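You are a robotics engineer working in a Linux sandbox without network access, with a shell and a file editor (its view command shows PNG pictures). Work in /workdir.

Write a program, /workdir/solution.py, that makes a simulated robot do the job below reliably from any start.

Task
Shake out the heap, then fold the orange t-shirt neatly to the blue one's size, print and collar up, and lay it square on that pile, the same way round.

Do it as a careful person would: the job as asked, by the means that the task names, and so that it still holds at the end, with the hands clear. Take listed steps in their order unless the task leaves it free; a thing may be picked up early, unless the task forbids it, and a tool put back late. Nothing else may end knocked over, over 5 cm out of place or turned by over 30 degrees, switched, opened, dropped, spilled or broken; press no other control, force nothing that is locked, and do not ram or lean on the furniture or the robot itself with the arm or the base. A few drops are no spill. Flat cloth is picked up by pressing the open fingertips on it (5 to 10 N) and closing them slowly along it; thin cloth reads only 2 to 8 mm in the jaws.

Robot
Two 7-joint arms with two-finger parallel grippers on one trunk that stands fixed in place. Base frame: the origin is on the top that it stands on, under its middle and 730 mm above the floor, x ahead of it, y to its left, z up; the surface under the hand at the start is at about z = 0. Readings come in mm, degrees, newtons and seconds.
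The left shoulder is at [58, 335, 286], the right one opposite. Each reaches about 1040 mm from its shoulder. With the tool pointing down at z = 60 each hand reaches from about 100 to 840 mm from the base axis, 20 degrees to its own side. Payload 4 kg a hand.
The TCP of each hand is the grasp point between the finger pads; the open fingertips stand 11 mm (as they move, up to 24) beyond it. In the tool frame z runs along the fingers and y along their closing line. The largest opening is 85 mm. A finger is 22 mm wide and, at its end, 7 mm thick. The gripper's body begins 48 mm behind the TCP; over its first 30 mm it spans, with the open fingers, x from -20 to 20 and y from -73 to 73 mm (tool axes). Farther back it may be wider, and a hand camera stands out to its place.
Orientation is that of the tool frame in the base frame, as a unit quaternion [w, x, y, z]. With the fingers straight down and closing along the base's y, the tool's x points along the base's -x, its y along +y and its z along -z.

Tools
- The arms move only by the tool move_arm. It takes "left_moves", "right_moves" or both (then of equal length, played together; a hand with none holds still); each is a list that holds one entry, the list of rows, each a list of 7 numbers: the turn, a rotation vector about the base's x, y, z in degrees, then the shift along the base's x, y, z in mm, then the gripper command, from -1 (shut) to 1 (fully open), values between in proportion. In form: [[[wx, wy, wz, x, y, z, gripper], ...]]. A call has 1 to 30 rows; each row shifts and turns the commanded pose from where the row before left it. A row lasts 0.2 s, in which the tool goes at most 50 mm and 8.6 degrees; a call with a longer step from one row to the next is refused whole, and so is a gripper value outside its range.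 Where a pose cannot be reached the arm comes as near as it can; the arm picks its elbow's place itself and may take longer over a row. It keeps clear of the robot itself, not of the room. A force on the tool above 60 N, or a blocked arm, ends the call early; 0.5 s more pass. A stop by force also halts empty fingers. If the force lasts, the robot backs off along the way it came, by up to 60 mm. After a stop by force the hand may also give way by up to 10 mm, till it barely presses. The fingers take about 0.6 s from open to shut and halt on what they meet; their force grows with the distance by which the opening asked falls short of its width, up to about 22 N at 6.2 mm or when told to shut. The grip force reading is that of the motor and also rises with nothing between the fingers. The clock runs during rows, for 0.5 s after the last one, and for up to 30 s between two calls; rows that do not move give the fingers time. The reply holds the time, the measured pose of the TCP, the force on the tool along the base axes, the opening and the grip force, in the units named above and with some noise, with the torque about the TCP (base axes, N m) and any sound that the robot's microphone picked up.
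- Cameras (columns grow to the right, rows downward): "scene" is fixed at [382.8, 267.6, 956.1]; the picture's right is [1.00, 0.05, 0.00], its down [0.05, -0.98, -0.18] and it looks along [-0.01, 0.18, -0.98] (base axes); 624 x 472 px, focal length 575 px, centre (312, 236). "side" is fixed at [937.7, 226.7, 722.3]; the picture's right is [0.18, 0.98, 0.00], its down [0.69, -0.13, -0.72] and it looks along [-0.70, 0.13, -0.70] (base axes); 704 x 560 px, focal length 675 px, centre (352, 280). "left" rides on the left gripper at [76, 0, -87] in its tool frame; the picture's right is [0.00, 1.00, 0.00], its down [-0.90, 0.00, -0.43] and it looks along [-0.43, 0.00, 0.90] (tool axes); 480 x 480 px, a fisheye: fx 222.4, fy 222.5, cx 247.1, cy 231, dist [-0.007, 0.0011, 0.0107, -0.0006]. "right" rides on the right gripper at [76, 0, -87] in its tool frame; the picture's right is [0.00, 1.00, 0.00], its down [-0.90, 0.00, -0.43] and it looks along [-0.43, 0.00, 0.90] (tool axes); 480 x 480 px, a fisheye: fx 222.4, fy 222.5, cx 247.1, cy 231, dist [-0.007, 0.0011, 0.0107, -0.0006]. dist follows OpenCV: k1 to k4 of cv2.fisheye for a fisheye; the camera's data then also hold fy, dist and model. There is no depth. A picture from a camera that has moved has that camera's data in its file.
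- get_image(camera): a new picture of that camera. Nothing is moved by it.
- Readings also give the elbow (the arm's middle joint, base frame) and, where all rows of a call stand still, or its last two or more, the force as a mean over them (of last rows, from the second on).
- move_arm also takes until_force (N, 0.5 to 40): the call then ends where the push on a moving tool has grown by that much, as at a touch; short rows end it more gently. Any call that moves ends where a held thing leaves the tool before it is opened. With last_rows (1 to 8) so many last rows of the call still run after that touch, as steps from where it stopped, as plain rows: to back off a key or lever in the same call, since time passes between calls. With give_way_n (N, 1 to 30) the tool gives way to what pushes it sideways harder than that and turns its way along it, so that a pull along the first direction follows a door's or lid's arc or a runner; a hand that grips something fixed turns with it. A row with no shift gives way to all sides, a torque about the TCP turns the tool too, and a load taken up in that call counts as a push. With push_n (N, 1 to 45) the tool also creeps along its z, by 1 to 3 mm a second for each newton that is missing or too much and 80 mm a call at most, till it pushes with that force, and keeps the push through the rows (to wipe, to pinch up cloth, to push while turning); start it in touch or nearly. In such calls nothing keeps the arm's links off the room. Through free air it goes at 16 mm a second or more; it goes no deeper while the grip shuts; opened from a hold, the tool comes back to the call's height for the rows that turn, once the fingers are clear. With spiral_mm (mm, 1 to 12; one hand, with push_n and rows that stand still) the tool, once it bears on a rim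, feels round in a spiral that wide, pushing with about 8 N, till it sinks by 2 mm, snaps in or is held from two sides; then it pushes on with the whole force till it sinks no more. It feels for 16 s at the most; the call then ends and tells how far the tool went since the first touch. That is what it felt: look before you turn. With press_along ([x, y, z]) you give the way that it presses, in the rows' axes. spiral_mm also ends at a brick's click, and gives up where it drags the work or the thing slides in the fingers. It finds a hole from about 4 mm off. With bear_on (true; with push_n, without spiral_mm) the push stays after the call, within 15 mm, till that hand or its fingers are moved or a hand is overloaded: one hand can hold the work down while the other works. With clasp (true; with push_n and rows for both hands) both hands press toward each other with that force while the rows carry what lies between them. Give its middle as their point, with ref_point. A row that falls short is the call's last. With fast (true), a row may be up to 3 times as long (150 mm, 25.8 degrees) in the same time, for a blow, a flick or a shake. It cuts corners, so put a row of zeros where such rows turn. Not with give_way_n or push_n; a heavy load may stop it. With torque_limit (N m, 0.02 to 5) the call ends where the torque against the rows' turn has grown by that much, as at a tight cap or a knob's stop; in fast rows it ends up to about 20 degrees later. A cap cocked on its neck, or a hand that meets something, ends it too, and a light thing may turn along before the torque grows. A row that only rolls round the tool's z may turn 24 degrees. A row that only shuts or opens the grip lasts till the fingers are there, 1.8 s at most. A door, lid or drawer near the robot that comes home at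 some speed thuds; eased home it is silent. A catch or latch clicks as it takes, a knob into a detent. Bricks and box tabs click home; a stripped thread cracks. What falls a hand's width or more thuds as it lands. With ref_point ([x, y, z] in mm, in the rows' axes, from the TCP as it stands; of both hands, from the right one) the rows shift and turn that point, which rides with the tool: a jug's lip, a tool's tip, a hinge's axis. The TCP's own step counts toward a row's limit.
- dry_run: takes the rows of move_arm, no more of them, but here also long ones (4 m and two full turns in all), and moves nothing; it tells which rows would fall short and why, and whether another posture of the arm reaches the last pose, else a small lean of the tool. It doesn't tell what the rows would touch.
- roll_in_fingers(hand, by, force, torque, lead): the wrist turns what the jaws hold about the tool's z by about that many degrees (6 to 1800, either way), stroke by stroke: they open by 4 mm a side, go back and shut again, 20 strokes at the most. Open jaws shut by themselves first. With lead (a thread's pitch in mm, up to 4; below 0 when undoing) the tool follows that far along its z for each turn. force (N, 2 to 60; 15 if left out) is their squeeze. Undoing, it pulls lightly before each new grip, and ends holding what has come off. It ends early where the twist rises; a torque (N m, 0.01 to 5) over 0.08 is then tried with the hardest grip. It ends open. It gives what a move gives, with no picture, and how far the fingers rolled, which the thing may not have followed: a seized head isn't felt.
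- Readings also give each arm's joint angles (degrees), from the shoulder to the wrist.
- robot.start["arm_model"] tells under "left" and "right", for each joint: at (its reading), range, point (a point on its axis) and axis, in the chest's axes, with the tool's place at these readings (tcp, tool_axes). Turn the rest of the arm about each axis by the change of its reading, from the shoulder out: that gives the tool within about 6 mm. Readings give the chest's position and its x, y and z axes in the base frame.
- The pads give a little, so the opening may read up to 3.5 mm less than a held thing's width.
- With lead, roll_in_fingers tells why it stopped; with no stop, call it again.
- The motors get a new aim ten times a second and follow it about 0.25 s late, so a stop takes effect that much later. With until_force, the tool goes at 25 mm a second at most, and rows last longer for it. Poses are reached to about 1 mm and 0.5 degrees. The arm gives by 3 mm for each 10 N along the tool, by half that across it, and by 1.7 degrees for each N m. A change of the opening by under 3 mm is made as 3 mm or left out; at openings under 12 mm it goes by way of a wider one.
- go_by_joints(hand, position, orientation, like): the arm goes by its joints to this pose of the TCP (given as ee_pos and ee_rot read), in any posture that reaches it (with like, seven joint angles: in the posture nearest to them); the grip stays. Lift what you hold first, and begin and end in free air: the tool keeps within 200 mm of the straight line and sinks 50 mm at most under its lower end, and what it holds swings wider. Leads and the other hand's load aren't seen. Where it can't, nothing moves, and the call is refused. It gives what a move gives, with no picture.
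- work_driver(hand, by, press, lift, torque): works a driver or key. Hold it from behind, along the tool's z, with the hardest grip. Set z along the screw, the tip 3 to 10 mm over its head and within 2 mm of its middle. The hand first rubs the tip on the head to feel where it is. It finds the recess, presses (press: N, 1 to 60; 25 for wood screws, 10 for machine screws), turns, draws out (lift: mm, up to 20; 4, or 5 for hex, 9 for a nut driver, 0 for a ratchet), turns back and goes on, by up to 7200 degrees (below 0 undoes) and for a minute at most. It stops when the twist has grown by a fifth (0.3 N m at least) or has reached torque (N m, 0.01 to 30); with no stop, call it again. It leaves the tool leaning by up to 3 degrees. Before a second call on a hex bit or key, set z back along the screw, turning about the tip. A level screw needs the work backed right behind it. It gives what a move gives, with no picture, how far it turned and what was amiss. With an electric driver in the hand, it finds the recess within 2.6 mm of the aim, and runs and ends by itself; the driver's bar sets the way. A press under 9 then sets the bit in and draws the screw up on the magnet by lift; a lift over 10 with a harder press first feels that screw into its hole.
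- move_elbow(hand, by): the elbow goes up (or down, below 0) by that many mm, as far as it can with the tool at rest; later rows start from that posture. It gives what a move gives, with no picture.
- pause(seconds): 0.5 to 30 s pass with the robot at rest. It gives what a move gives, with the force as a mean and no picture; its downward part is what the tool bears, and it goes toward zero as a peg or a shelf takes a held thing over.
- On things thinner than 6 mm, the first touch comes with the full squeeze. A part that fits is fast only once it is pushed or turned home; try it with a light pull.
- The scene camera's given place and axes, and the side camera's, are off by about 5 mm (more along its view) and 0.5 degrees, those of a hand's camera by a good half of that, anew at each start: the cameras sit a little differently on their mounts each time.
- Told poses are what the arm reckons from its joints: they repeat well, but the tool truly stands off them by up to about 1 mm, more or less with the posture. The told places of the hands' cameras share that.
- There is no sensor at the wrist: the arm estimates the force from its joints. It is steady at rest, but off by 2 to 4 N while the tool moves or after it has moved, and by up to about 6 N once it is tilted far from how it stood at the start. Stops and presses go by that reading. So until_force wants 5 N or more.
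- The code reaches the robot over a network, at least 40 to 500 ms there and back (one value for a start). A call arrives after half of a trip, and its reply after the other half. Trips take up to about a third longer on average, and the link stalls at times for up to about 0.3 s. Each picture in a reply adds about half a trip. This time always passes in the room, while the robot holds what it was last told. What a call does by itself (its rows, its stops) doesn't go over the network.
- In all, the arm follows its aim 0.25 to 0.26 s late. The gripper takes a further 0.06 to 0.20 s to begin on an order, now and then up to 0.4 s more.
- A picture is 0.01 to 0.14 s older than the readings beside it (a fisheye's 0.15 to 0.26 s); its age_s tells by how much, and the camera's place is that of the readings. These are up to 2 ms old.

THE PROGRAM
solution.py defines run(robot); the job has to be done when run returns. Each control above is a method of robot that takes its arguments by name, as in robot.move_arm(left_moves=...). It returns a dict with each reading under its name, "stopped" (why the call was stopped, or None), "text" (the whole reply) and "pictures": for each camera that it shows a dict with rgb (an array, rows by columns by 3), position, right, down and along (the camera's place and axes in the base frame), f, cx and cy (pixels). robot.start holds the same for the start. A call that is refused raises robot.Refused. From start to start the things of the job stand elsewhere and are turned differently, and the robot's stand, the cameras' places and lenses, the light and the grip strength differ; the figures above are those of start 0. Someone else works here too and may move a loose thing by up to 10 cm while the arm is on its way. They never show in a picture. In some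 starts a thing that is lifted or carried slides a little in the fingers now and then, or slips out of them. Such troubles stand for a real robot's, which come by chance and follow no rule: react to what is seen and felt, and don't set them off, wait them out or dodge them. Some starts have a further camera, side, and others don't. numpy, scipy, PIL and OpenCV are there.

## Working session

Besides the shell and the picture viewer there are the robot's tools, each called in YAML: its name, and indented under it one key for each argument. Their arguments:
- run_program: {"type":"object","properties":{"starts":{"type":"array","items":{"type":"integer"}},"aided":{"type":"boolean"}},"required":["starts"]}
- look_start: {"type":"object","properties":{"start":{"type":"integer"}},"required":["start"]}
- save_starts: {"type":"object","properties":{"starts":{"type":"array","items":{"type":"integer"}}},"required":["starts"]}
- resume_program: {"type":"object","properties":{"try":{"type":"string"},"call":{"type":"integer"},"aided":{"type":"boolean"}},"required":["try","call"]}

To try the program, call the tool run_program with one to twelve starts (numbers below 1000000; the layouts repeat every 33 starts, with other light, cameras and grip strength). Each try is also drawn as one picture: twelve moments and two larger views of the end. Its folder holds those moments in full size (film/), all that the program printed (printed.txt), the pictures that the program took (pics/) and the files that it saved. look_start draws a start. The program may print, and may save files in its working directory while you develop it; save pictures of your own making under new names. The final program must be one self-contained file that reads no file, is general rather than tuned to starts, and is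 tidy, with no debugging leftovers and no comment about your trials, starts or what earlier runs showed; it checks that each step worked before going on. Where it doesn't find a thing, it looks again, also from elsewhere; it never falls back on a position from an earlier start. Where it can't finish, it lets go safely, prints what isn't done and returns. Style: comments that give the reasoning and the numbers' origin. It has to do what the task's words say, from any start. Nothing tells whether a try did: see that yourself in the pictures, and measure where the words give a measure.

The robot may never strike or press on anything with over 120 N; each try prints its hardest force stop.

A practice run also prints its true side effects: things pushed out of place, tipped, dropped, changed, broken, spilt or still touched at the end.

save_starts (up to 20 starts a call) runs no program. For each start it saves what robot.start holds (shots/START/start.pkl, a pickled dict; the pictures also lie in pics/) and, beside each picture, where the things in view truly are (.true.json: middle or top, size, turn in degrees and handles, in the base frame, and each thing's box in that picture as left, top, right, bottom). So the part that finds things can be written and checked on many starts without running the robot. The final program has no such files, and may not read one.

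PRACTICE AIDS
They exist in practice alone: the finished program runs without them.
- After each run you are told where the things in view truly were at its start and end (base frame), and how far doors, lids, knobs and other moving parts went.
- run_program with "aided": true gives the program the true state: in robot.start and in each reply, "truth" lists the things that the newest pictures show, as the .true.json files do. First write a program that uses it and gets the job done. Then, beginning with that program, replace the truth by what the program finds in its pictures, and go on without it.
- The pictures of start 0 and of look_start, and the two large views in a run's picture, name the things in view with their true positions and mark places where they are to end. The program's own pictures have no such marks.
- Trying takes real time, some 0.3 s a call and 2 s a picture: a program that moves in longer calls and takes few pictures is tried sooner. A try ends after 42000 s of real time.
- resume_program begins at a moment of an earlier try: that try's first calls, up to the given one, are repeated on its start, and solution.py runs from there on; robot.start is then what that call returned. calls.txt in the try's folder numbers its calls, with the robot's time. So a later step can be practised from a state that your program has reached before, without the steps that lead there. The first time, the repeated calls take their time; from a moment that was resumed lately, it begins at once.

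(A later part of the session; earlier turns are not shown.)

```bash
cd /workdir; cat src/c_arms.py
```

```text
# ---------------------------------------------------------------- a model of the arms

# From robot.start["arm_model"]; the shut fingertips stand 24 mm beyond the TCP.
SHOULDERS = np.array([[60.0, 330.0, 286.0], [60.0, -330.0, 286.0]])
UPPER_ARM, FOREARM, TIP = 421.0, 314.0, 24.3
WRIST_TO_TIP = 309.5 + TIP
# The elbow's range keeps the wrist 243 to 735 mm from the shoulder, and the wrist bends
# by 117 degrees at most; these leave a margin.
NEAREST, FARTHEST, MOST_BEND = 275.0, 712.0, 104.0
# Nearer than this to the upright through the shoulder, the wrist makes the elbow swing round.
OVERHEAD = 60.0

# A pose is 7 numbers: the place of the shut fingertips, the bearing of the tool's x
# (the camera's side), the lean of the fingers from straight down as a vector, the opening.
XY, XYZ, Z, HEADING, LEAN, WIDTH = slice(0, 2), slice(0, 3), 2, 3, slice(4, 6), 6
UPRIGHT = np.zeros(2)


def pose(xy, z, heading, lean=UPRIGHT, width=0.0):
    xy = np.asarray(xy, float)
    parts = xy[..., 0], xy[..., 1], z, heading, lean[..., 0], lean[..., 1], width
    return np.stack(np.broadcast_arrays(*parts), -1)


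def altered(q, z=None, width=None, shift=UPRIGHT):
    return pose(q[..., XY] + shift, q[..., Z] if z is None else z, q[..., HEADING], q[..., LEAN],
                q[..., WIDTH] if width is None else width)


def track(*poses):
    """One hand's poses in a row; leading axes number alternatives."""
    return np.stack(np.broadcast_arrays(*poses), -2)


HOVER, TOUCH, SHUT, CARRY = 0, 1, 2, 3  # the steps that a pinching hand's track begins with

# Open jaws stand this wide: enough to gather a grip of cloth, and slim beside the other hand.
JAWS = 45.0
# An idle hand waits ahead of its own shoulder and outward, higher than the hands start.
PARKED = np.array([pose((400, 490), 360, 25, width=JAWS), pose((400, -490), 360, -25, width=JAWS)])


def orientation(q):
    flat = q.reshape(-1, 7)
    lean = Rotation.from_rotvec(np.c_[right_of(flat[:, LEAN]), np.zeros(len(flat))], degrees=True)
    return lean * Rotation.from_euler("xz", np.c_[np.full(len(flat), 180), flat[:, HEADING]], degrees=True)


def finger_axis(q):
    tilt = np.radians(length(q[..., LEAN]))[..., None]
    return np.concatenate([unit(q[..., LEAN]) * np.sin(tilt), -np.cos(tilt)], -1)


def azimuth(hand, xy):
    return bearing(xy - SHOULDERS[hand, XY])


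def angle_between(a, b):
    return np.degrees(np.arccos(dot(unit(a), unit(b)).clip(-1, 1)))


def raised_elbow(hand, wrist):
    line = wrist - SHOULDERS[hand]
    span = length(line).clip(150, UPPER_ARM + FOREARM - 1)[..., None]
    line = unit(line)
    along = (span ** 2 + UPPER_ARM ** 2 - FOREARM ** 2) / (2 * span)
    up = unit([0, 0, 1] - line * line[..., 2:])
    return SHOULDERS[hand] + along * line + np.sqrt(UPPER_ARM ** 2 - along ** 2) * up


def within_reach(hand, q, line=None):
    """The pose with the fingers leant, along a line if given, just so far that elbow and wrist stay in range."""
    q = q.copy()
    outward = unit(q[..., XY] - SHOULDERS[hand, XY])
    line = outward if line is None else line * np.sign(dot(line, outward))[..., None]
    for _ in range(8):
        fingers = finger_axis(q)
        wrist = q[..., XYZ] - WRIST_TO_TIP * fingers
        span = length(wrist - SHOULDERS[hand])
        bend = angle_between(wrist - raised_elbow(hand, wrist), fingers)
        ahead = dot(wrist[..., XY] - SHOULDERS[hand, XY], outward)
        easing = np.minimum(0.6 * (bend - MOST_BEND), np.degrees((ahead - OVERHEAD) / WRIST_TO_TIP)).clip(0)
        more = np.degrees((span - span.clip(NEAREST, FARTHEST)) / WRIST_TO_TIP) + easing
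        q[..., LEAN] += line * more.clip(-12, 12)[..., None]
    return q


def posture(hand, q):
    """Tool axes, wrist and elbow of an arm that holds its elbow up."""
    axes = orientation(q).as_matrix().reshape(q.shape[:-1] + (3, 3))
    wrist = q[..., XYZ] - WRIST_TO_TIP * axes[..., 2]
    return axes, wrist, raised_elbow(hand, wrist)


# An arm as a chain of balls: four on the upper arm, two on the forearm, then those of the hand as
# (x, y and z from the wrist, share of the opening added to y, radius): its body, two cameras, two fingers.
HAND_BALLS = np.array([(0, 0, 0, 0, 58), (0, 0, 80, 0, 48), (0, 0, 160, 0, 48), (0, 0, 220, 0, 42),
                       (76, 0, 222, 0, 28), (-50, 0, 150, 0, 35)]
                      + [(0, side * y, z, side * share, radius) for side in (1, -1)
                         for y, z, share, radius in ((42, 238, 0.06, 25), (15, 281, 0.5, 19), (1, 322, 0.5, 12))])
BALL_RADII = np.r_[55, 55, 55, 65, 50, 50, HAND_BALLS[:, 4]]
UPPER, LOWER, HAND = slice(0, 3), slice(3, None), slice(7, None)
# The two arms' columns and the camera post between them.
FIXED_BALLS = np.array([[x, y, z, 50] for x, y, _ in SHOULDERS for z in range(30, 300, 64)]
                       + [[0, 0, 30, 48]] + [[0, 0, z, 28] for z in range(90, 900, 60)], float)


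def shortening(width):
    """The fingers swing on links of 57 mm, so open ones end higher than shut ones."""
    return 57 - np.sqrt(57 ** 2 - (width / 2 - 5.5) ** 2)


def balls(hand, axes, wrist, elbow, width):
    shoulder = SHOULDERS[hand]
    arm = np.stack([shoulder + (elbow - shoulder) * k for k in (0.25, 0.5, 0.75, 1)]
                   + [elbow + (wrist - elbow) * k for k in (1 / 3, 2 / 3)], -2)
    share, width = HAND_BALLS[:, 3], width[..., None]
    parts = HAND_BALLS[:, XYZ] + np.stack([0 * share * width, share * width, -2 * np.abs(share) * shortening(width)], -1)
    return np.concatenate([arm, wrist[..., None, :] + parts @ np.swapaxes(axes, -1, -2)], -2).astype(np.float32)


def gap(a, radii_a, b, radii_b):
    b = b.astype(np.float32)
    squared = dot(a, a)[..., :, None] + dot(b, b)[..., None, :] - 2 * a @ np.swapaxes(b, -1, -2)
    return (np.sqrt(np.abs(squared)) - np.add.outer(radii_a, radii_b).astype(np.float32)).min((-1, -2))


def clearance(body, obstacles):
    """The gap between an arm's balls and things given as (map of the distance from it, its height)."""
    return np.min([np.full(body.shape[:-1], 999.0)] + [
        np.hypot(lookup(distance, body[..., XY]).clip(0), (body[..., Z] - top).clip(0)) - BALL_RADII
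        for distance, top in obstacles], (0, -1))


MOST_STRAIN = 12


def strain(plans, obstacles):
    """How awkward plans [..., hand, step, pose] are: under 1 is easy, over MOST_STRAIN is not tried."""
    between = [plans[..., :-1, :] + np.diff(plans, axis=-2) * k for k in (1 / 3, 2 / 3)]
    plans = np.concatenate([plans] + between, -2)
    cost, bodies = 0, []
    for hand in (0, 1):
        asked = plans[..., hand, :, :]
        q = within_reach(hand, asked)
        axes, wrist, elbow = posture(hand, q)
        body = balls(hand, axes, wrist, elbow, q[..., WIDTH])
        span = length(wrist - SHOULDERS[hand])
        bend = angle_between(wrist - elbow, axes[..., 2])
        ahead = dot(wrist[..., XY] - SHOULDERS[hand, XY], toward(azimuth(hand, q[..., XY])))
        hinge = np.cross(axes[..., 2], wrist - elbow)
        roll = q[..., HEADING] - azimuth(hand, q[..., XY])
        roll += wrap(np.degrees(np.arctan2(-dot(hinge, axes[..., 0]), dot(hinge, axes[..., 1]))) - roll)
        # Leant along their closing line, open fingers don't both reach the table.
        pinching = (q[..., Z] < 50) * (q[..., WIDTH] > 40)
        uneven = np.abs(dot(q[..., LEAN] - asked[..., LEAN], axes[..., XY, 1])) * pinching
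        lean = length(q[..., LEAN])
        cost = (cost + excess(span, FARTHEST + 3, 5) + excess(-span, 3 - NEAREST, 8) + excess(OVERHEAD - ahead, -50, 20)
                + excess(bend, MOST_BEND + 1, 3) + excess(-bend, -22, 14)  # a straight wrist is singular
                + excess(np.abs(roll), 145, 8) + excess(np.abs(roll), 60, 300)  # joint 7 ends at 175
                + excess(lean, 0, 35) + excess(lean * pinching, 20, 6) + excess(uneven, 0, 1.5)
                + excess(-gap(body[..., LOWER, :], BALL_RADII[LOWER], FIXED_BALLS[:, XYZ], FIXED_BALLS[:, 3]), -40, 7.5)
                + excess(-gap(body[..., HAND, :], BALL_RADII[HAND], body[..., UPPER, :], BALL_RADII[UPPER]), -30, 11)
                + excess(-clearance(body, obstacles), -8, 2.3))
        bodies.append(body)
    cost = cost + excess(-gap(bodies[0], BALL_RADII, bodies[1], BALL_RADII), -70, 15)
    return 0.85 * cost.max(-1) + 0.15 * cost.mean(-1)


def both(hand, own, other):
    """Plans from the track of one hand and that of the other."""
    pair = np.broadcast_arrays(own, other)
    return np.stack(pair[::-1] if hand else pair, -3)


def either_way(first, second):
    """Plans with each hand on either track."""
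    return np.stack([both(0, first, second), both(1, first, second)])


def alone(own):
    """Plans with either hand on the track and the other one parked."""
    return np.stack([both(hand, own, PARKED[1 - hand]) for hand in (0, 1)])


def pinching_hands(plans):
    """Which hands of plans [..., hand, step, pose] begin by coming down on the cloth."""
    return plans[..., HOVER, Z] - plans[..., :SHUT, Z].min(-1) > 50


def wrist_choices(plans):
    """Four versions of each plan, and which of them are distinct.

    The jaws work the same half a turn on, so a pinching hand has a choice of its two mildest rolls.
    Where it has to lean, it does so about its closing line, so that both fingers touch down.
    """
    plans, free = plans.copy(), pinching_hands(plans)
    flips = np.zeros((2,) + plans.shape)
    for hand in (0, 1):
        own = plans[..., hand, :, :][free[..., hand]]
        if len(own):
            touch = own[:, TOUCH]
            lean = within_reach(hand, touch, toward(touch[:, HEADING]))[:, LEAN] - touch[:, LEAN]
            lean = unit(lean) * length(lean).clip(0, 45)[:, None]
            own[:, :CARRY, LEAN] += lean[:, None]
            own[:, :CARRY, Z] += corner_drop(lean)[:, None]
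            roll = own[..., HEADING] - azimuth(hand, own[..., XY])
            middle = (roll.max(-1) + roll.min(-1))[:, None] / 2
            own[..., HEADING] += wrap(middle, 180) - middle
            plans[..., hand, :, :][free[..., hand]] = own
            flips[hand][..., hand, :, HEADING][free[..., hand]] = -np.copysign(180, wrap(middle, 180))
    return (np.stack([plans, plans + flips[0], plans + flips[1], plans + flips[0] + flips[1]]),
            np.stack([np.ones_like(free[..., 0]), free[..., 0], free[..., 1], free.all(-1)]))


def corner_drop(lean):
    """How much lower than its middle a leant fingertip's corner is; the tip's flat is 14 mm wide."""
    return 7 * np.radians(length(lean))


# ---------------------------------------------------------------- moving

TRAVEL = 85  # mm a row for empty hands in free air


class Arms:
    """Turns poses into rows and keeps track of what was last commanded."""

    def __init__(self, robot):
        self.robot = robot
        self.reading = robot.start
        self.obstacles = []
        self.aim = np.array([self.measured(hand) for hand in (0, 1)])

    def read(self, hand, name):
        return np.array(self.reading[f"{HANDS[hand]}_{name}"], float)

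    def joint_sense(self, hand):
        """The arms are mirrored: joints 1 and 7 of the left one count clockwise."""
        return 1 if hand else -1

    def measured(self, hand):
        turn = Rotation.from_quat(np.roll(self.read(hand, "ee_rot"), -1))
        axis = turn.apply([0, 0, 1])
        tip = self.read(hand, "ee_pos") + TIP * axis
        lean = unit(axis[XY]) * angle_between(axis, np.array([0, 0, -1.0]))
        upright = Rotation.from_rotvec([*right_of(-lean), 0], degrees=True) * turn
        about = azimuth(hand, tip[XY]) + self.joint_sense(hand) * self.read(hand, "joint angles")[6]
        heading = about + wrap(bearing(upright.apply([1, 0, 0])) - about)
        return pose(tip[XY], tip[Z], heading, lean, min(self.read(hand, "opening"), 85.0))

    def body(self, hand):
        q = self.measured(hand)
        return balls(hand, *posture(hand, q)[:2], self.read(hand, "elbow"), q[WIDTH])

    def approaches(self, goals):
        """Ways from here to goals [..., hand, pose]: straight, with empty hands swinging apart to turn, and level at first."""
        here = np.broadcast_to(self.aim, goals.shape)
        halfway = (here + goals) / 2
        apart = pose((goals[..., XY] + PARKED[:, XY]) / 2, PARKED[:, Z], goals[..., HEADING], goals[..., LEAN], goals[..., WIDTH])
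        level = altered(here + 0.8 * (goals - here), z=np.maximum(here[..., Z], goals[..., Z]))
        return np.stack([track(here, via, goals) for via in (halfway, np.where(here[..., [WIDTH]] > 0, apart, halfway), level)])

    def rated(self, plans, from_here=False):
        """Plans [..., hand, step, pose] with the best rolls of the wrists, and their strain."""
        def rate(some):
            cost = strain(some, self.obstacles)
            fair = cost < 4 * MOST_STRAIN
            if from_here and fair.any():
                cost[fair] = np.maximum(cost[fair], strain(self.approaches(some[fair, :, 0]), self.obstacles).min(0))
            return cost

        choices, distinct = wrist_choices(plans)
        tried = choices[distinct]
        cost = np.full(distinct.shape, np.inf)
        cost[distinct] = np.concatenate([rate(tried[k:k + 100]) for k in range(0, len(tried), 100)])
        return np.take_along_axis(choices, cost.argmin(0)[None, ..., None, None, None], 0)[0], cost.min(0)

    def approach(self, plan):
        """The plan with the easiest way to its first step put before it."""
        ways = self.approaches(plan[:, 0])
        finely = np.concatenate([track(*np.linspace(ways[..., leg, :], ways[..., leg + 1, :], 5)) for leg in (0, 1)], -2)
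        return np.concatenate([ways[(strain(finely, self.obstacles) + (0, 1, 1)).argmin()][:, 1:2], plan], 1)

    def easiest(self, plans, extra=0.0, limit=MOST_STRAIN):
        """The safe plan with the least strain plus extra cost, and its index."""
        plans, cost = self.rated(plans, from_here=True)
        # A posture that is awkward already must not keep the arms from leaving it.
        limit = max(limit, strain(track(self.aim), self.obstacles) + 4)
        if cost.min() > limit:
            raise NoRoom("the arms have no room for the next step")
        best = np.unravel_index(np.where(cost > limit, np.inf, cost + extra).argmin(), cost.shape)
        return plans[best], best

    def holds(self, hand):
        """Empty jaws shut to 0.0 mm; a single layer of the shirt reads over 1 mm."""
        return self.aim[hand, WIDTH] == 0 and self.read(hand, "opening") > 0.6

    def steps(self, start, goal, stride, turn):
        """Poses [step, hand] from start to goal, at most a stride and a turn apart."""
        def at(shares):
            line = start + (goal - start) * shares[:, None, None]
            return np.stack([within_reach(hand, line[:, hand]) for hand in (0, 1)], 1)

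        shares = np.linspace(0, 1, 61)
        change = np.diff(at(shares), axis=0)
        swing = np.hypot(change[..., HEADING], length(change[..., LEAN]))
        effort = np.r_[0, np.cumsum(np.maximum(length(change[..., XYZ]) / stride, swing / turn).max(1) + 1e-9)]
        count = max(1, int(np.ceil(effort[-1] - 1e-3)))
        return at(np.interp(np.linspace(0, effort[-1], count + 1)[1:], effort, shares))

    def follow(self, plan, stride=48, fast=False, **options):
        """Move through plan [hand, step, pose]; stride is in mm a row, one value or one a step."""
        poses = [self.aim]
        goals = np.swapaxes(plan, 0, 1)
        for start, goal, pace in zip([self.aim, *goals], goals, np.broadcast_to(stride, len(goals))):
            poses.extend(self.steps(start, goal, pace, 13 if fast else 7.8))
        for hand, way in enumerate(np.swapaxes(poses, 0, 1)):
            gaps = clearance(balls(hand, *posture(hand, way), way[:, WIDTH]), self.obstacles)
            if gaps.min() < min(gaps[0], 0) - 3:
                raise NoRoom("something stands in the hands' way")
        rows, ends = [], []
        for before, after in zip(poses, poses[1:]):
            turn = (orientation(after) * orientation(before).inv()).as_rotvec(degrees=True)
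            shift = (after - before)[:, XYZ] - TIP * (finger_axis(after) - finger_axis(before))
            size = max(length(turn).max() / 8.5, length(shift).max() / 49.5) / (3 if fast else 1)
            parts = int(size) + 1
            grip = 5 * np.rint(after[:, WIDTH] / 5) / 42.5 - 1  # the jaws don't follow steps under 3 mm
            rows += [np.c_[turn / parts, shift / parts, grip]] * parts
            ends += [before + (after - before) * (k + 1) / parts for k in range(parts)]
        for first in range(0, len(rows), 30):
            part = np.array(rows[first:first + 30])
            try:
                self.reading = self.robot.move_arm(left_moves=[part[:, 0].tolist()], right_moves=[part[:, 1].tolist()],
                                                   fast=fast, **options)
            except self.robot.Refused as refusal:
                raise NoRoom(f"the robot refused a move ({refusal})") from refusal
            self.aim = ends[first + len(part) - 1].copy()
            # A pressed hand gives 3 mm for 10 N, so 20 mm off means that the rows weren't played.
            missed = max(length(self.measured(hand)[XYZ] - self.aim[hand, XYZ]) for hand in (0, 1)) > 20
            if self.reading["stopped"] or missed or "out of reach" in self.reading["text"]:
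                for hand in (0, 1):
                    self.aim[hand, :WIDTH] = self.measured(hand)[:WIDTH]
                if self.reading["stopped"] or missed or first + 30 < len(rows):
                    return False
        return True

    def must_follow(self, plan, stride=48, fast=False, **options):
        if not self.follow(plan, stride, fast, **options):
            raise Setback(f"a move ended early ({self.reading['stopped'] or 'out of reach'})")

    def twisted(self, hand):
        """How far the joints along the upper arm and the forearm have wound up."""
        joints = np.abs(self.read(hand, "joint angles"))
        return max(joints[2], joints[4] - 30)

    def settle(self, hand, q):
        """Rolling the wrist makes the elbow drift sideways; take up a pose the way strain() expects it."""
        q = within_reach(hand, q)
        axes, wrist, elbow = posture(hand, q)
        if max(length(self.read(hand, "elbow") - elbow), length((self.aim[hand] - q)[XYZ]), self.twisted(hand)) < 45:
            return
        ahead = azimuth(hand, wrist[XY])
        upper, sense = elbow - SHOULDERS[hand], self.joint_sense(hand)
        like = [sense * ahead, np.degrees(np.arctan2(upper[XY] @ toward(ahead), upper[Z])), 0,
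                angle_between(upper, wrist - elbow), 0, angle_between(wrist - elbow, axes[:, 2]),
                sense * (q[HEADING] - ahead)]
        try:
            self.reading = self.robot.go_by_joints(
                hand=HANDS[hand], position=(q[XYZ] - TIP * axes[:, 2]).tolist(),
                orientation=np.roll(orientation(q).as_quat()[0], 1).tolist(), like=[float(a) for a in like])
        except self.robot.Refused:
            return
        self.aim[hand, :WIDTH] = self.measured(hand)[:WIDTH]
```

```bash
cd /workdir; cat src/d_scene.py src/e_tracks.py
```

```text
# ---------------------------------------------------------------- knowing the table

# From this height a hand camera takes in the whole flat shirt, at 2 mm a pixel.
EYE_HEIGHT = 490.0
# The middle of what both arms reach, then places round it to look at for what is missing.
MIDDLE = np.array([380.0, 0.0])
ELSEWHERE = np.array([MIDDLE, (400, 400), (450, -350), (650, 0), (200, 0)])
CLOTH_EDGE = 4.0  # the height of the shirt's outline where it lies on the table
# The ironing board's top is 131 mm above the table's; what stands on it begins 115 mm in and is 281 high.
BOARD_TOP, IRON_INSET, IRON_TOP = 131.0, 115.0, 281.0


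class Scene:
    """What the hand cameras have shown so far of the table and the pile."""

    def __init__(self, robot, arms):
        self.robot, self.arms = robot, arms
        self.votes, self.pale_votes = np.zeros((2, *MAP_XY.shape[:2]), int)
        self.table = self.blue = np.zeros(MAP_XY.shape[:2], bool)
        self.edge = self.things = self.lane = self.air = self.pile = None
        self.pile_sizes = []

    def photograph(self, hands):
        bodies = [np.c_[self.arms.body(hand), BALL_RADII + 10] for hand in (0, 1)]
        views = []
        for hand in hands:
            picture = self.robot.get_image(camera=HANDS[hand])["pictures"][HANDS[hand]]
            views.append(View(picture, np.vstack([bodies[1 - hand], bodies[hand][:2], FIXED_BALLS])))
        self.add_to_maps(views)
        return views

    def add_to_maps(self, views):
        bare = False
        for view in views:
            wood, seen = view.shows("wood", 0)
            self.votes += 2 * wood.astype(int) - (seen & ~view.shows("orange", 0)[0])
            bare = bare | opened(wood, 16)  # the blurred edges of the print have the wood's colour too
            pale, seen = view.shows("pale", BOARD_TOP)
            self.pale_votes += 3 * pale.astype(int) - seen
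        # The table top is convex, so the hull of its wood also spans what lies on it.
        wood = main_patch(opened(self.votes > 0, 24), length(MAP_XY - MIDDLE) < 400)
        if wood.any():
            self.table = filled(hull(outline(wood)))
        blue = agreed(views, "blue", PILE_TOP - 6, self.table)  # its round edge is widest under the top
        self.blue = opened(self.table & (blue | self.blue & ~bare), 40)
        self.pile = find_folded(views, "blue", PILE_TOP - 6, filled(hull(outline(blue)))) if blue.any() else None
        if self.pile:
            self.pile_sizes.append(self.pile.size + 12)  # the last 6 mm of that edge are too dark to show their colour
            self.pile.size = np.median(self.pile_sizes, 0)
        self.map_obstacles()

    def map_obstacles(self):
        """The ironing board stands right at that edge of the table beyond which it is pale."""
        board = np.full(MAP_XY.shape[:2], 999.0)
        if self.table.any():
            corners = cv2.approxPolyDP(hull(outline(self.table)).astype(np.float32), 8, True)[:, 0]
            for a, b in zip(corners, np.roll(corners, -1, 0)):
                out = right_of(unit(b - a))
                beyond = filled(np.array([a + 30 * out, b + 30 * out, b + 130 * out, a + 130 * out]))
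                if length(b - a) > 300 and self.pale_votes[beyond].sum() > 0:
                    board = np.minimum(board, (a - MAP_XY) @ out)
        # The margins are the maps' error; under the blue shirt the green one sticks out by up to 10 mm.
        self.arms.obstacles = [(board - 6, BOARD_TOP + 10), (board + IRON_INSET - 20, IRON_TOP + 10),
                               (-depth_inside(self.blue) - 8, PILE_TOP - 6)]
        columns = np.min([length(MAP_XY - ball[XY]) - ball[3] for ball in FIXED_BALLS if ball[Z] < 50], 0)
        self.air = np.minimum(board, columns + 20)
        # Cloth may lap over the table's edge or the pile a little, but never over the robot's columns.
        self.edge, self.things = depth_inside(self.table), np.minimum(3 * (columns - 10), -depth_inside(self.blue))
        # Sliding cloth pushes what it meets, but is stiff enough to stand out over the edge.
        self.lane = np.minimum(self.edge + 60, self.things)

    def look(self, target, hands=(0, 1)):
        """Photograph a place from as nearly above it as the arms allow."""
        offsets = np.vstack([[0, 0], *(radius * toward(np.arange(0, 360, 30)) for radius in (150, 280))])
        lean = -unit(offsets) * np.degrees(np.arctan(length(offsets) / EYE_HEIGHT))[:, None]
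        stands, slants = [q[None] for q in self.arms.aim], [np.zeros(1)] * 2
        for hand in hands:
            q = pose(target + offsets, EYE_HEIGHT, azimuth(hand, target + offsets), lean, JAWS)
            q[:, XYZ] += orientation(q).apply([-76, 0, 87 + TIP])  # from the camera to the fingertips
            stands[hand], slants[hand] = q, (length(offsets) / 280) ** 2
        plan, _ = self.arms.easiest(both(0, stands[0][:, None, None], stands[1][None, :, None]), np.add.outer(*slants))
        self.arms.follow(self.arms.approach(plan), TRAVEL, fast=True)
        for hand in hands:
            if not self.arms.reading["stopped"]:
                self.arms.settle(hand, plan[hand, -1])
        return self.photograph(hands)

    def survey(self):
        """Map the table round the robot; returns roughly where the orange shirt lies."""
        views = self.photograph((0, 1))
        views += self.look(MIDDLE)
        masks = [agreed([view], "orange", CLOTH_EDGE, self.table) for view in views]
        mask = max(masks, key=area)
        return MAP_XY[mask].mean(0) if mask.any() else MIDDLE

    def find_orange(self, near, z):
        """Views that show the whole orange shirt, and its patch."""
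        for target in [near, *ELSEWHERE]:
            for least_share in (0.95, 0.85):  # beside an arm's column some of it stays hidden
                views = self.look(target)
                mask = agreed(views, "orange", z, self.table)
                if area(mask) < 80 ** 2:
                    break
                if share_seen(views, z, mask) > least_share:
                    return views, mask
                target = MAP_XY[mask].mean(0)
        raise Stuck("the orange t-shirt is nowhere to be seen on the table")

    def find_cloth(self, near):
        return Cloth(*self.find_orange(near, CLOTH_EDGE), CLOTH_EDGE)

    def find_pile(self):
        for target in [MIDDLE, *ELSEWHERE]:
            self.look(0.8 * MAP_XY[self.blue].mean(0) + 0.2 * target if self.blue.any() else target)
            if self.pile:
                return self.pile
        raise Stuck("the folded blue t-shirt is nowhere to be seen")

    def crowding(self, points, margin=20):
        """A cost for points [..., point, xy] that come close to the table's edge or to a thing on it."""
        lack = np.maximum(margin - lookup(self.edge, points), np.maximum(margin, -10) - lookup(self.things, points))
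        return excess(lack, 0, 8).max(-1)

    def room_along(self, shape, routes):
        """The least room round a shape that slides along routes [route, step, (x, y, bearing)]."""
        shares = np.linspace(0, 1, 13)[:, None, None, None]
        stands = (routes[:, :-1] + shares * np.diff(routes, axis=1))[..., None, :]
        return lookup(self.lane, placed(shape, stands[..., XY], toward(stands[..., 2]))).min((0, 2, 3))

    def least_room(self, shape, start):
        """The room that a sliding shape has to keep, unless it has less to begin with."""
        return min(22, lookup(self.lane, placed(shape, start[XY], toward(start[2]))).min() - 5)

    def routes(self, shape, start, goals, costs):
        """Free routes on which a shape slides from start to one of the goals, each (x, y, bearing), and their costs.

        A route may also end at its corner, since one hand can't always go the whole way.
        """
        least = self.least_room(shape, start)
        best = np.argsort(costs + 1e6 * (self.room_along(shape, track(goals, goals)) <= least))[:12]
        goals, costs = np.tile(goals[best], (2, 1)), np.tile(costs[best], 2)
        goals[:, 2] = start[2] + (goals[:, 2] - start[2]) % 360 - np.repeat((0, 360), len(best))
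        detours = np.vstack([[0, 0], *(radius * toward(np.arange(0, 360, 45)) for radius in (60, 130, 220))])
        corners = np.array([start + (goals - start) * (along, along, turned) + [*detour, 0]
                            for detour, along, turned in itertools.product(detours, (0, 0.5), (0, 0.5, 1))])
        routes = track(start, corners, goals).reshape(-1, 3, 3)
        legs = length(np.diff(routes, axis=1) / (100, 100, 30))
        room = self.room_along(shape, routes)
        costs = np.tile(costs, len(corners)) + legs.sum(1) + excess(50 - room, 0, 10)
        free = np.flatnonzero(room > least)
        if not len(free):
            raise NoRoom("there is no free way to slide the shirt")
        best = free[costs[free].argsort()[:300]]
        return np.concatenate([routes[best], routes[best][:, [0, 1, 1]]]), np.r_[costs[best], costs[best] + 8 + legs[best, 1]]

    def snagging(self, left, right):
        """A cost for cloth that hangs between points [..., step, xy] and comes near the board or a column."""
        points = left[..., None, :] + (right - left)[..., None, :] * np.linspace(0, 1, 9)[:, None]
        return excess(25 - lookup(self.air, points), 0, 12).max((-1, -2))

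    def sites(self, shape, count, margin=20):
        """The roomiest places for a shape near the arms' middle, as origins and axes."""
        grid = MIDDLE + np.array(list(itertools.product(range(-240, 241, 15), range(-360, 361, 15))))
        found = []
        for axis in toward(np.arange(0, 360, 15)):
            origins = grid - placed(np.mean(shape, 0), 0, axis)
            cost = self.crowding(placed(shape, origins[:, None], axis), margin) + (length(grid - MIDDLE) / 200) ** 2
            for _ in range(count):
                best = cost.argmin()
                found.append([*origins[best], *axis, cost[best]])
                cost[length(grid - grid[best]) < 40] = np.inf
        found = np.array(found)
        found = found[found[:, 4] <= max(found[:, 4].min() + 30, np.sort(found[:, 4])[len(found) // 4])]
        return found[:, :2], found[:, 2:4]

    def good_sites(self, shape, margin, cost_at, origins, axes):
        """Origins and axes for a shape round those where cost_at(origins, axes) is least, and how crowded they are.

        Room is scarce, so the best of a coarse set of sites are shifted and turned a little, again and again.
        """
        nudges = np.array([(0, 0, 0), *np.eye(3), *-np.eye(3), *itertools.product((-0.7, 0.7), repeat=3)])
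        for step in (36, 20, 10, None):
            crowding = self.crowding(placed(shape, origins[:, None], axes[:, None]), margin)
            if step is None:
                return origins, axes, crowding
            cost, best = cost_at(origins, axes) + crowding, []
            for _ in range(6):  # the best, but not all alike
                best.append(cost.argmin())
                cost[length(origins - origins[best[-1]]) + 3 * angle_between(axes, axes[best[-1]]) < 2 * step] = np.inf
            origins = (origins[best, None] + step * nudges[:, XY]).reshape(-1, 2)
            axes = toward((bearing(axes[best, None]) + step / 4 * nudges[:, 2]).ravel())

    def best_site(self, shape, margin, plans_at):
        """The best plan that lays out a shape, and its axis; plans_at gives plans [choice, site] and extra costs."""
        def brushing(origins, axes):
            """Cloth never trails quite as planned, and what brushes along the pile turns the top shirt."""
            return excess(45 - lookup(self.things, placed(shape, origins[:, None], axes[:, None])).clip(0), 0, 22).max(-1)

        def cost_at(origins, axes):
            plans, extra = plans_at(origins, axes)
            cost = self.arms.rated(plans)[1]
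            return (cost + extra + 100 * excess(cost, MOST_STRAIN - 2, 1)).min(0) + brushing(origins, axes)

        origins, axes, crowding = self.good_sites(shape, margin, cost_at, *self.sites(shape, 8, margin))
        plans, extra = plans_at(origins, axes)
        plan, (_, site) = self.arms.easiest(plans, extra + crowding + brushing(origins, axes))
        return plan, axes[site]


# ---------------------------------------------------------------- the hands' tracks

# A pinch sets one finger this far inside the cloth's edge and the other just outside it.
BITE = 34.0
LAYER = 1.3  # one layer of the cloth under a fingertip
GIVE = 0.3  # the arm yields this many mm for each N along the tool
PRESS = 7.0  # flat cloth is picked up with 5 to 10 N
TOE = 1.5  # the outer fingertip ends this far above the table, low enough to catch the edge's layers


def pinch_poses(edge, inward, layers=2, bite=BITE, splay=UPRIGHT, ground=0.0):
    """Above an edge, on it, and shut on it.

    The hand moves inward as the jaws close, so the inner finger stands still and
    the outer one gathers the edge: the rest of the cloth stays where it lies.
    """
    width = 5 * round(bite / 5) + 10
    z = ground + layers * LAYER - PRESS * GIVE + corner_drop(splay)
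    # Lean so that the outer finger, which has no cloth under it, comes near the table too.
    step = max(layers * LAYER - TOE, 0)
    lean = splay + inward * np.degrees(step / width)
    heading = bearing(inward) + 90
    middle = edge + inward * (bite - width / 2)
    return [pose(middle, ground + 120, heading, lean, width),
            pose(middle, z - step / 2 - shortening(width), heading, lean, width),
            pose(middle + inward * (width / 2 - 2), z - step / 2 + 0.3, heading, lean)]


# A tip can be pinched from somewhat aside too, where the arm has no room for more.
SKEWS = np.array([0, -30, 30, -60, 60, -90, 90])
SKEW_COSTS = np.abs(SKEWS / 25)


def tip_tracks(tips, outward):
    return np.array([track(*pinch_poses(tips - outward * abs(skew) / 5, -toward(bearing(outward) + skew), 3)) for skew in SKEWS])


def lay_poses(grip, heading, end, way, hang, wipe):
    """From a grip up till the cloth hangs free, then down a slope that trails it out behind the hand.

    The slope is flatter than 45 degrees, so the cloth is dragged a little, which
    turns its lowest edge backward and pulls it straight.
    """
    return [altered(grip, z=min(0.75 * hang, 330)),
            pose(end - way * hang, min(hang + 110, 540), heading),
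            pose(end - way * (hang + DRAG), hang + 20, heading),
            pose(end - way * 70, 75, heading),
            *release_poses(end, way, 20, heading, wipe=wipe)]


DRAG = 60  # how far cloth is dragged as it is laid; less leaves its lowest edge tucked under
LIFTED, HANGING, TOUCHDOWN, LAID = CARRY, CARRY + 1, CARRY + 2, CARRY + 4
WIPE = 40  # a little more than the bite, so that the finger passes the edge
# How wide the jaws open to let go. The loop gathered from a stack of layers
# springs apart and stays wedged between them unless they open wide.
NARROW, WIDE = 35, 65


def release_poses(end, way, z, heading, lean=UPRIGHT, width=NARROW, wipe=WIPE):
    """Down, open while going on, and away.

    The rear finger stays nearly in place as the jaws open; going on, it wipes
    the pinched edge over, so that it falls flat.
    """
    return [pose(end, z, heading, lean), pose(end + way * (width / 2 - 7.5), z - 3, heading, lean, width),
            pose(end + way * wipe, z - 6, heading, lean, width),
            pose(end + way * (2.3 * wipe - WIPE), z + 90, heading, lean, max(width, JAWS))]


def pair_plans(grips, ends, ways, lines, span, hang, wipe=WIPE):
    """Plans that take cloth with both hands and lay it along ways, the left hand at +line, the right at -line."""
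    before = wrap(bearing(grips[0, SHUT, XY] - grips[1, SHUT, XY]) - 90)
    turn = wrap(bearing(lines) - 90) - before  # the way round in which the arms don't cross
    return np.stack([track(*grip, *lay_poses(grip[SHUT], grip[SHUT, HEADING] + turn, ends + side * lines * span / 2,
                                             ways, hang, wipe)) for grip, side in zip(grips, (1, -1))], -3)


CORNER_INSET = 15.0  # half a finger's width and the cameras' error


def hem_track(corner, other, inward):
    """The jaws have to close along the shirt; pinched aslant, the hem stays rolled up."""
    return track(*pinch_poses(corner + unit(other - corner) * CORNER_INSET, inward))


KEY_STEPS = [HOVER, TOUCH, SHUT, -2, -1]  # enough of a fold to judge it by
ROUNDING = 10.0  # cloth that a fold's round bend takes up beyond a sharp crease


def fold_track(edge, inward, travel, layers, z, arch, bite=BITE, splay=UPRIGHT, aside=0.0, **release):
    """Take an edge and lay it down 'travel' farther in, on an arc that rises 'arch' above the straight way."""
    grip = pinch_poses(edge, inward, layers, bite, splay)
    heading = grip[SHUT][..., HEADING]
    reach = max(travel / 2 - bite, 5)
    arc = [pose(placed((aside * a / np.pi, travel / 2 - reach * np.cos(a)), edge, inward),
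                z * a / np.pi + arch * np.sin(a), heading, splay) for a in np.radians([45, 90, 135])]
    # Hands that draw the cloth apart on their way go on doing so as they let go.
    end, way = placed((aside, travel / 2 + reach), edge, inward), placed((aside / 40, 1), 0, inward)
    return track(*grip, *arc, *release_poses(end, way, z, heading, splay, **release))


def flap_track(origin, axis, side, half_width, point, home, inset=0.0):
    """Fold a point (out, along) of a side's edge to the mirror image of its home, where it first lay.

    The hem end is made narrower, so that the collar end covers it after the last fold.
    """
    at_hem = point[1] < ARMPIT[1] / 2
    crease = half_width - 8 * at_hem
    move = np.subtract((2 * crease + ROUNDING - home[0], home[1]), point)
    inward = placed(unit(move) * (side, 1), 0, axis)
    travel = length(move) - 2 * inset
    # The arc is too flat to drag the rest along. A wipe would push the sleeve's long flap out of square.
    return fold_track(placed(np.multiply(point, (side, 1)), origin, axis) + inset * inward, inward, travel, 2,
                      22 if at_hem else 28, 0.55 * max(travel / 2 - BITE, 5) + 20, wipe=WIPE if at_hem else 10)


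# Where a thing is in the way at a sleeve's tip, the sleeve is pinched this much farther in.
SLEEVE_INSET = 25.0

# The collar's ends stand out, so the shoulders beside them are taken with a deeper bite.
SHOULDER_BITE = 45.0
# Hands that work side by side lean apart by this much, and may both lean one way besides.
SPLAY = 14.0
COMMON_LEANS = (0, -SPLAY, SPLAY)
# The packet is folded this much shorter than the pile: it grows by up to 10 mm as it is carried,
# and what its collar half lacks, its hem half gains for the fingers to hold.
SHORTFALL = 4.0


def cross_fold_plans(collar, inward, half_width, packet_length):
    """Both hands fold the strip's collar end over its hem end. They take it where the sides lie on it.

    The strip is stiff: on an arc much lower than half the packet's length it pushes the hem half along.
    Let go 60 mm up, the pinched collar springs straight before it touches anything.
    """
    travel = 2 * (packet_length - SHORTFALL)
    # The collar's tips end the strip, 8 mm beyond the shoulders. The hands part by 12 mm to keep the top smooth.
    return np.concatenate([
        either_way(*(fold_track(placed((side * (half_width - 20), 8), collar, inward), inward, travel, 4, 60, 83,
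                                SHOULDER_BITE, right_of(inward) * (lean - side * SPLAY), 6 * side, width=60, wipe=wipe)
                     for side in (1, -1)))
        for wipe in (45, 20) for lean in COMMON_LEANS])


PACKET_LAYERS = 8
# The packet is held this far from its fold. Its hem half is 165 to 190 mm long, and
# a hem that reaches less than 15 mm into the pinch may slip out of it.
HOLD = 137.0
# So deep a pinch leaves the collar standing in an arch on whatever it is let go over. The packet is
# therefore laid too far, with its collar beyond the pile's end, and then drawn home by its fold.
# From the pile's fold edge: where the hanging packet starts down, and where its fold comes to lie.
# The first pair is best; the next ones suit a far pile, the last ones one beside an arm's column.
LANDINGS = np.array([(-45, 55), (-10, 55), (25, 55), (60, 60), (80, 75), (-45, 35), (-45, 20)])
LANDING_COSTS = np.array([0, 0.5, 1.5, 3, 5, 3, 6])
# The hands' lean aside at the packet and at the pile, and forward where the pile lies close to an arm's column.
STACK_LEANS = np.array(list(itertools.product(COMMON_LEANS, COMMON_LEANS, (0, 30))))
LAY_BACK = 25.0  # the hands lean back by this much as the packet comes down, to reach beyond the pile
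LAY_HEIGHT = PILE_TOP + 60
STRETCH = 9.0  # each hand draws the packet this much outward, so that it doesn't sag between them


def stack_plans(centres, axes, size, pile, landing):
    """Both hands lift the packet by its open end and lay it on the pile, fold first.

    Shoulders and hem are held together, so no fold can open.
    """
    half_span, bite = min(size[0], pile.size[0]) / 2 - 23, np.clip(size[1] - 10 - HOLD, 50, 75)
    lines, across = right_of(axes), right_of(pile.axis)  # toward the left hand
    before = wrap(bearing(lines) - 90) + 90
    turn = wrap(bearing(across) - 90) + 90 - before  # the way round in which the arms don't cross
    folds, edge = centres - axes * size[1] / 2, pile.point(0, -0.5)
    start, last = landing[0], landing[1] + HOLD - 5  # the sloping packet spans a little less than its length
    hang = PILE_TOP + HOLD + 12  # the round fold stretches as it hangs
    slope = (start, hang + 20), (max(start + 30, 25), hang - 26), (last - 25, LAY_HEIGHT + 12)

    def hand_track(hand, first_lean, last_lean, forward):
        side = (1, -1)[hand]
        grip = pinch_poses(folds + axes * (HOLD + bite) + side * half_span * lines, -axes, PACKET_LAYERS, bite,
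                           lines * (first_lean - side * SPLAY))
        carried = []
        for share in np.linspace(0, 1, 4):
            line, heading = toward(before + share * turn), grip[SHUT][..., HEADING] + share * turn
            middle = (1 - share) * (folds + 50 * axes) + share * (edge + (start + 70) * pile.axis)
            lean = line * ((1 - share) * first_lean + share * last_lean - side * SPLAY) + share * (forward - LAY_BACK) * pile.axis
            carried.append(pose(middle + side * (half_span + share * STRETCH) * line, hang + 30, heading, lean))
        lane = edge + side * (half_span + STRETCH) * across
        carried += [pose(lane + along * pile.axis, z, heading, lean) for along, z in slope]
        end = within_reach(hand, pose(lane + last * pile.axis, LAY_HEIGHT, heading, lean + LAY_BACK * pile.axis))
        # In a leant hand one of the opening fingers sinks. Next to a column there is little room to go on.
        high = LAY_HEIGHT + np.abs(WIDE / 2 * finger_axis(end)[..., XY] @ pile.axis)
        onward = (15 if forward else WIDE / 2 - 5) * pile.axis
        return track(*grip, *carried, end, altered(end, high, WIDE, onward), altered(end, high + 10, WIDE, onward),
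                     altered(end, high + 50, WIDE, onward - 0.7 * forward * pile.axis))

    return np.array([both(0, hand_track(0, *leans), hand_track(1, *leans)) for leans in STACK_LEANS])


TOW_BITE = 40.0  # the fold is round and thick, so it takes a deeper bite than an edge
SPRING_BACK = 6.0  # a drawn fold goes back this far as it is let go


def tow_plans(laid, home, axis):
    """Take the fold of the packet that is laid on the pile, and draw it home just clear of the pile.

    In the first two plans one hand takes its middle. In the others both take it near its
    ends and part by 8 mm, which keeps the top from sinking into a groove.
    """
    def hand_track(side, lean):
        across, splay = side * (laid.size[0] / 2 - 28), right_of(laid.axis) * (lean - side * SPLAY)
        grip = pinch_poses(laid.point(across / laid.size[0], -0.5), laid.axis, PACKET_LAYERS, TOW_BITE, splay, PILE_TOP)
        heading, z = grip[SHUT][HEADING] + wrap(bearing(axis) - bearing(laid.axis)), PILE_TOP + 25
        end = placed((across + 4 * side, TOW_BITE - 2 - SPRING_BACK), home, axis)
        return track(*grip, pose(placed((4 * side, -8), grip[SHUT][XY], axis), z, heading, splay),
                     *release_poses(end, -axis, z, heading, splay, width=60))

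    return np.concatenate([alone(hand_track(0, 0)),
                           *(either_way(hand_track(1, lean), hand_track(-1, lean)) for lean in COMMON_LEANS)])


def smoothing_track(packet, along):
    """Press on the middle line of the packet on the pile and open the jaws, which draws a groove out to both sides.

    A stroke in one direction would drag the top half off the one under it.
    """
    pressed = PILE_TOP + 6 * LAYER - PRESS * GIVE  # there the sides don't quite meet, so it is thinner
    steps = (PILE_TOP + 120, 25), (pressed - shortening(25), 25), (pressed + 1 - shortening(85), 85), (PILE_TOP + 90, 85)
    return track(*(pose(packet.point(0, along), z, bearing(packet.axis), width=width) for z, width in steps))


# Where two hands may press on the flat or the side-folded shirt, as (across, along) from its middle.
PRESS_PAIRS = np.array([[(0, -110), (0, 110)], [(0, -160), (0, 160)], [(0, -160), (0, 40)], [(0, -40), (0, 160)],
                        [(-30, -110), (30, 110)], [(30, -110), (-30, 110)], [(-100, 0), (100, 0)]])


def slide_track(routes, layers, at=(0, 0)):
    """Press with wide open jaws on a point of the cloth and slide that along routes [..., step, (x, y, bearing)]."""
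    steps = pose(placed(at, routes[..., XY], toward(routes[..., 2])),
                 layers * LAYER - PRESS * GIVE - shortening(85), routes[..., 2], width=85)
    first, last = steps[..., :1, :], steps[..., -1:, :]
    return np.concatenate([altered(first, z=120), first, steps, altered(last, z=120)], -2)


PUSH_LEAD = 30.0  # the fingers come down this far behind the pile; its lower shirt may stick out by 10 mm


def push_track(pile, way, distance):
    """Push the pile along one of its axes. Wide open fingers, 6 mm above the table, keep both shirts straight."""
    touching = pile.centre - way * (np.abs(local(way, 0, pile.axis)) @ pile.size / 2 + 11)  # a finger is 22 mm wide
    low = 6 - shortening(85)
    steps = (-PUSH_LEAD, 120), (-PUSH_LEAD, low), (distance, low), (distance - PUSH_LEAD, low), (distance - PUSH_LEAD, 120)
    return track(*(pose(touching + way * along, z, bearing(way), width=85) for along, z in steps))


def moved_plans(plans, start, goals):
    """Plans [goal, ...] for cloth that has been slid from start to goals, each (x, y, bearing)."""
    goals = goals.reshape((-1,) + (1,) * (plans.ndim - 1) + (3,))
    old, new = toward(start[2]), toward(goals[..., 2])
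    moved = pose(placed(local(plans[..., XY], start[XY], old), goals[..., XY], new), plans[..., Z],
                 plans[..., HEADING] + goals[..., 2] - start[2], placed(local(plans[..., LEAN], 0, old), 0, new),
                 plans[..., WIDTH])
    return np.where(pinching_hands(plans)[..., None, None], moved, plans)
```

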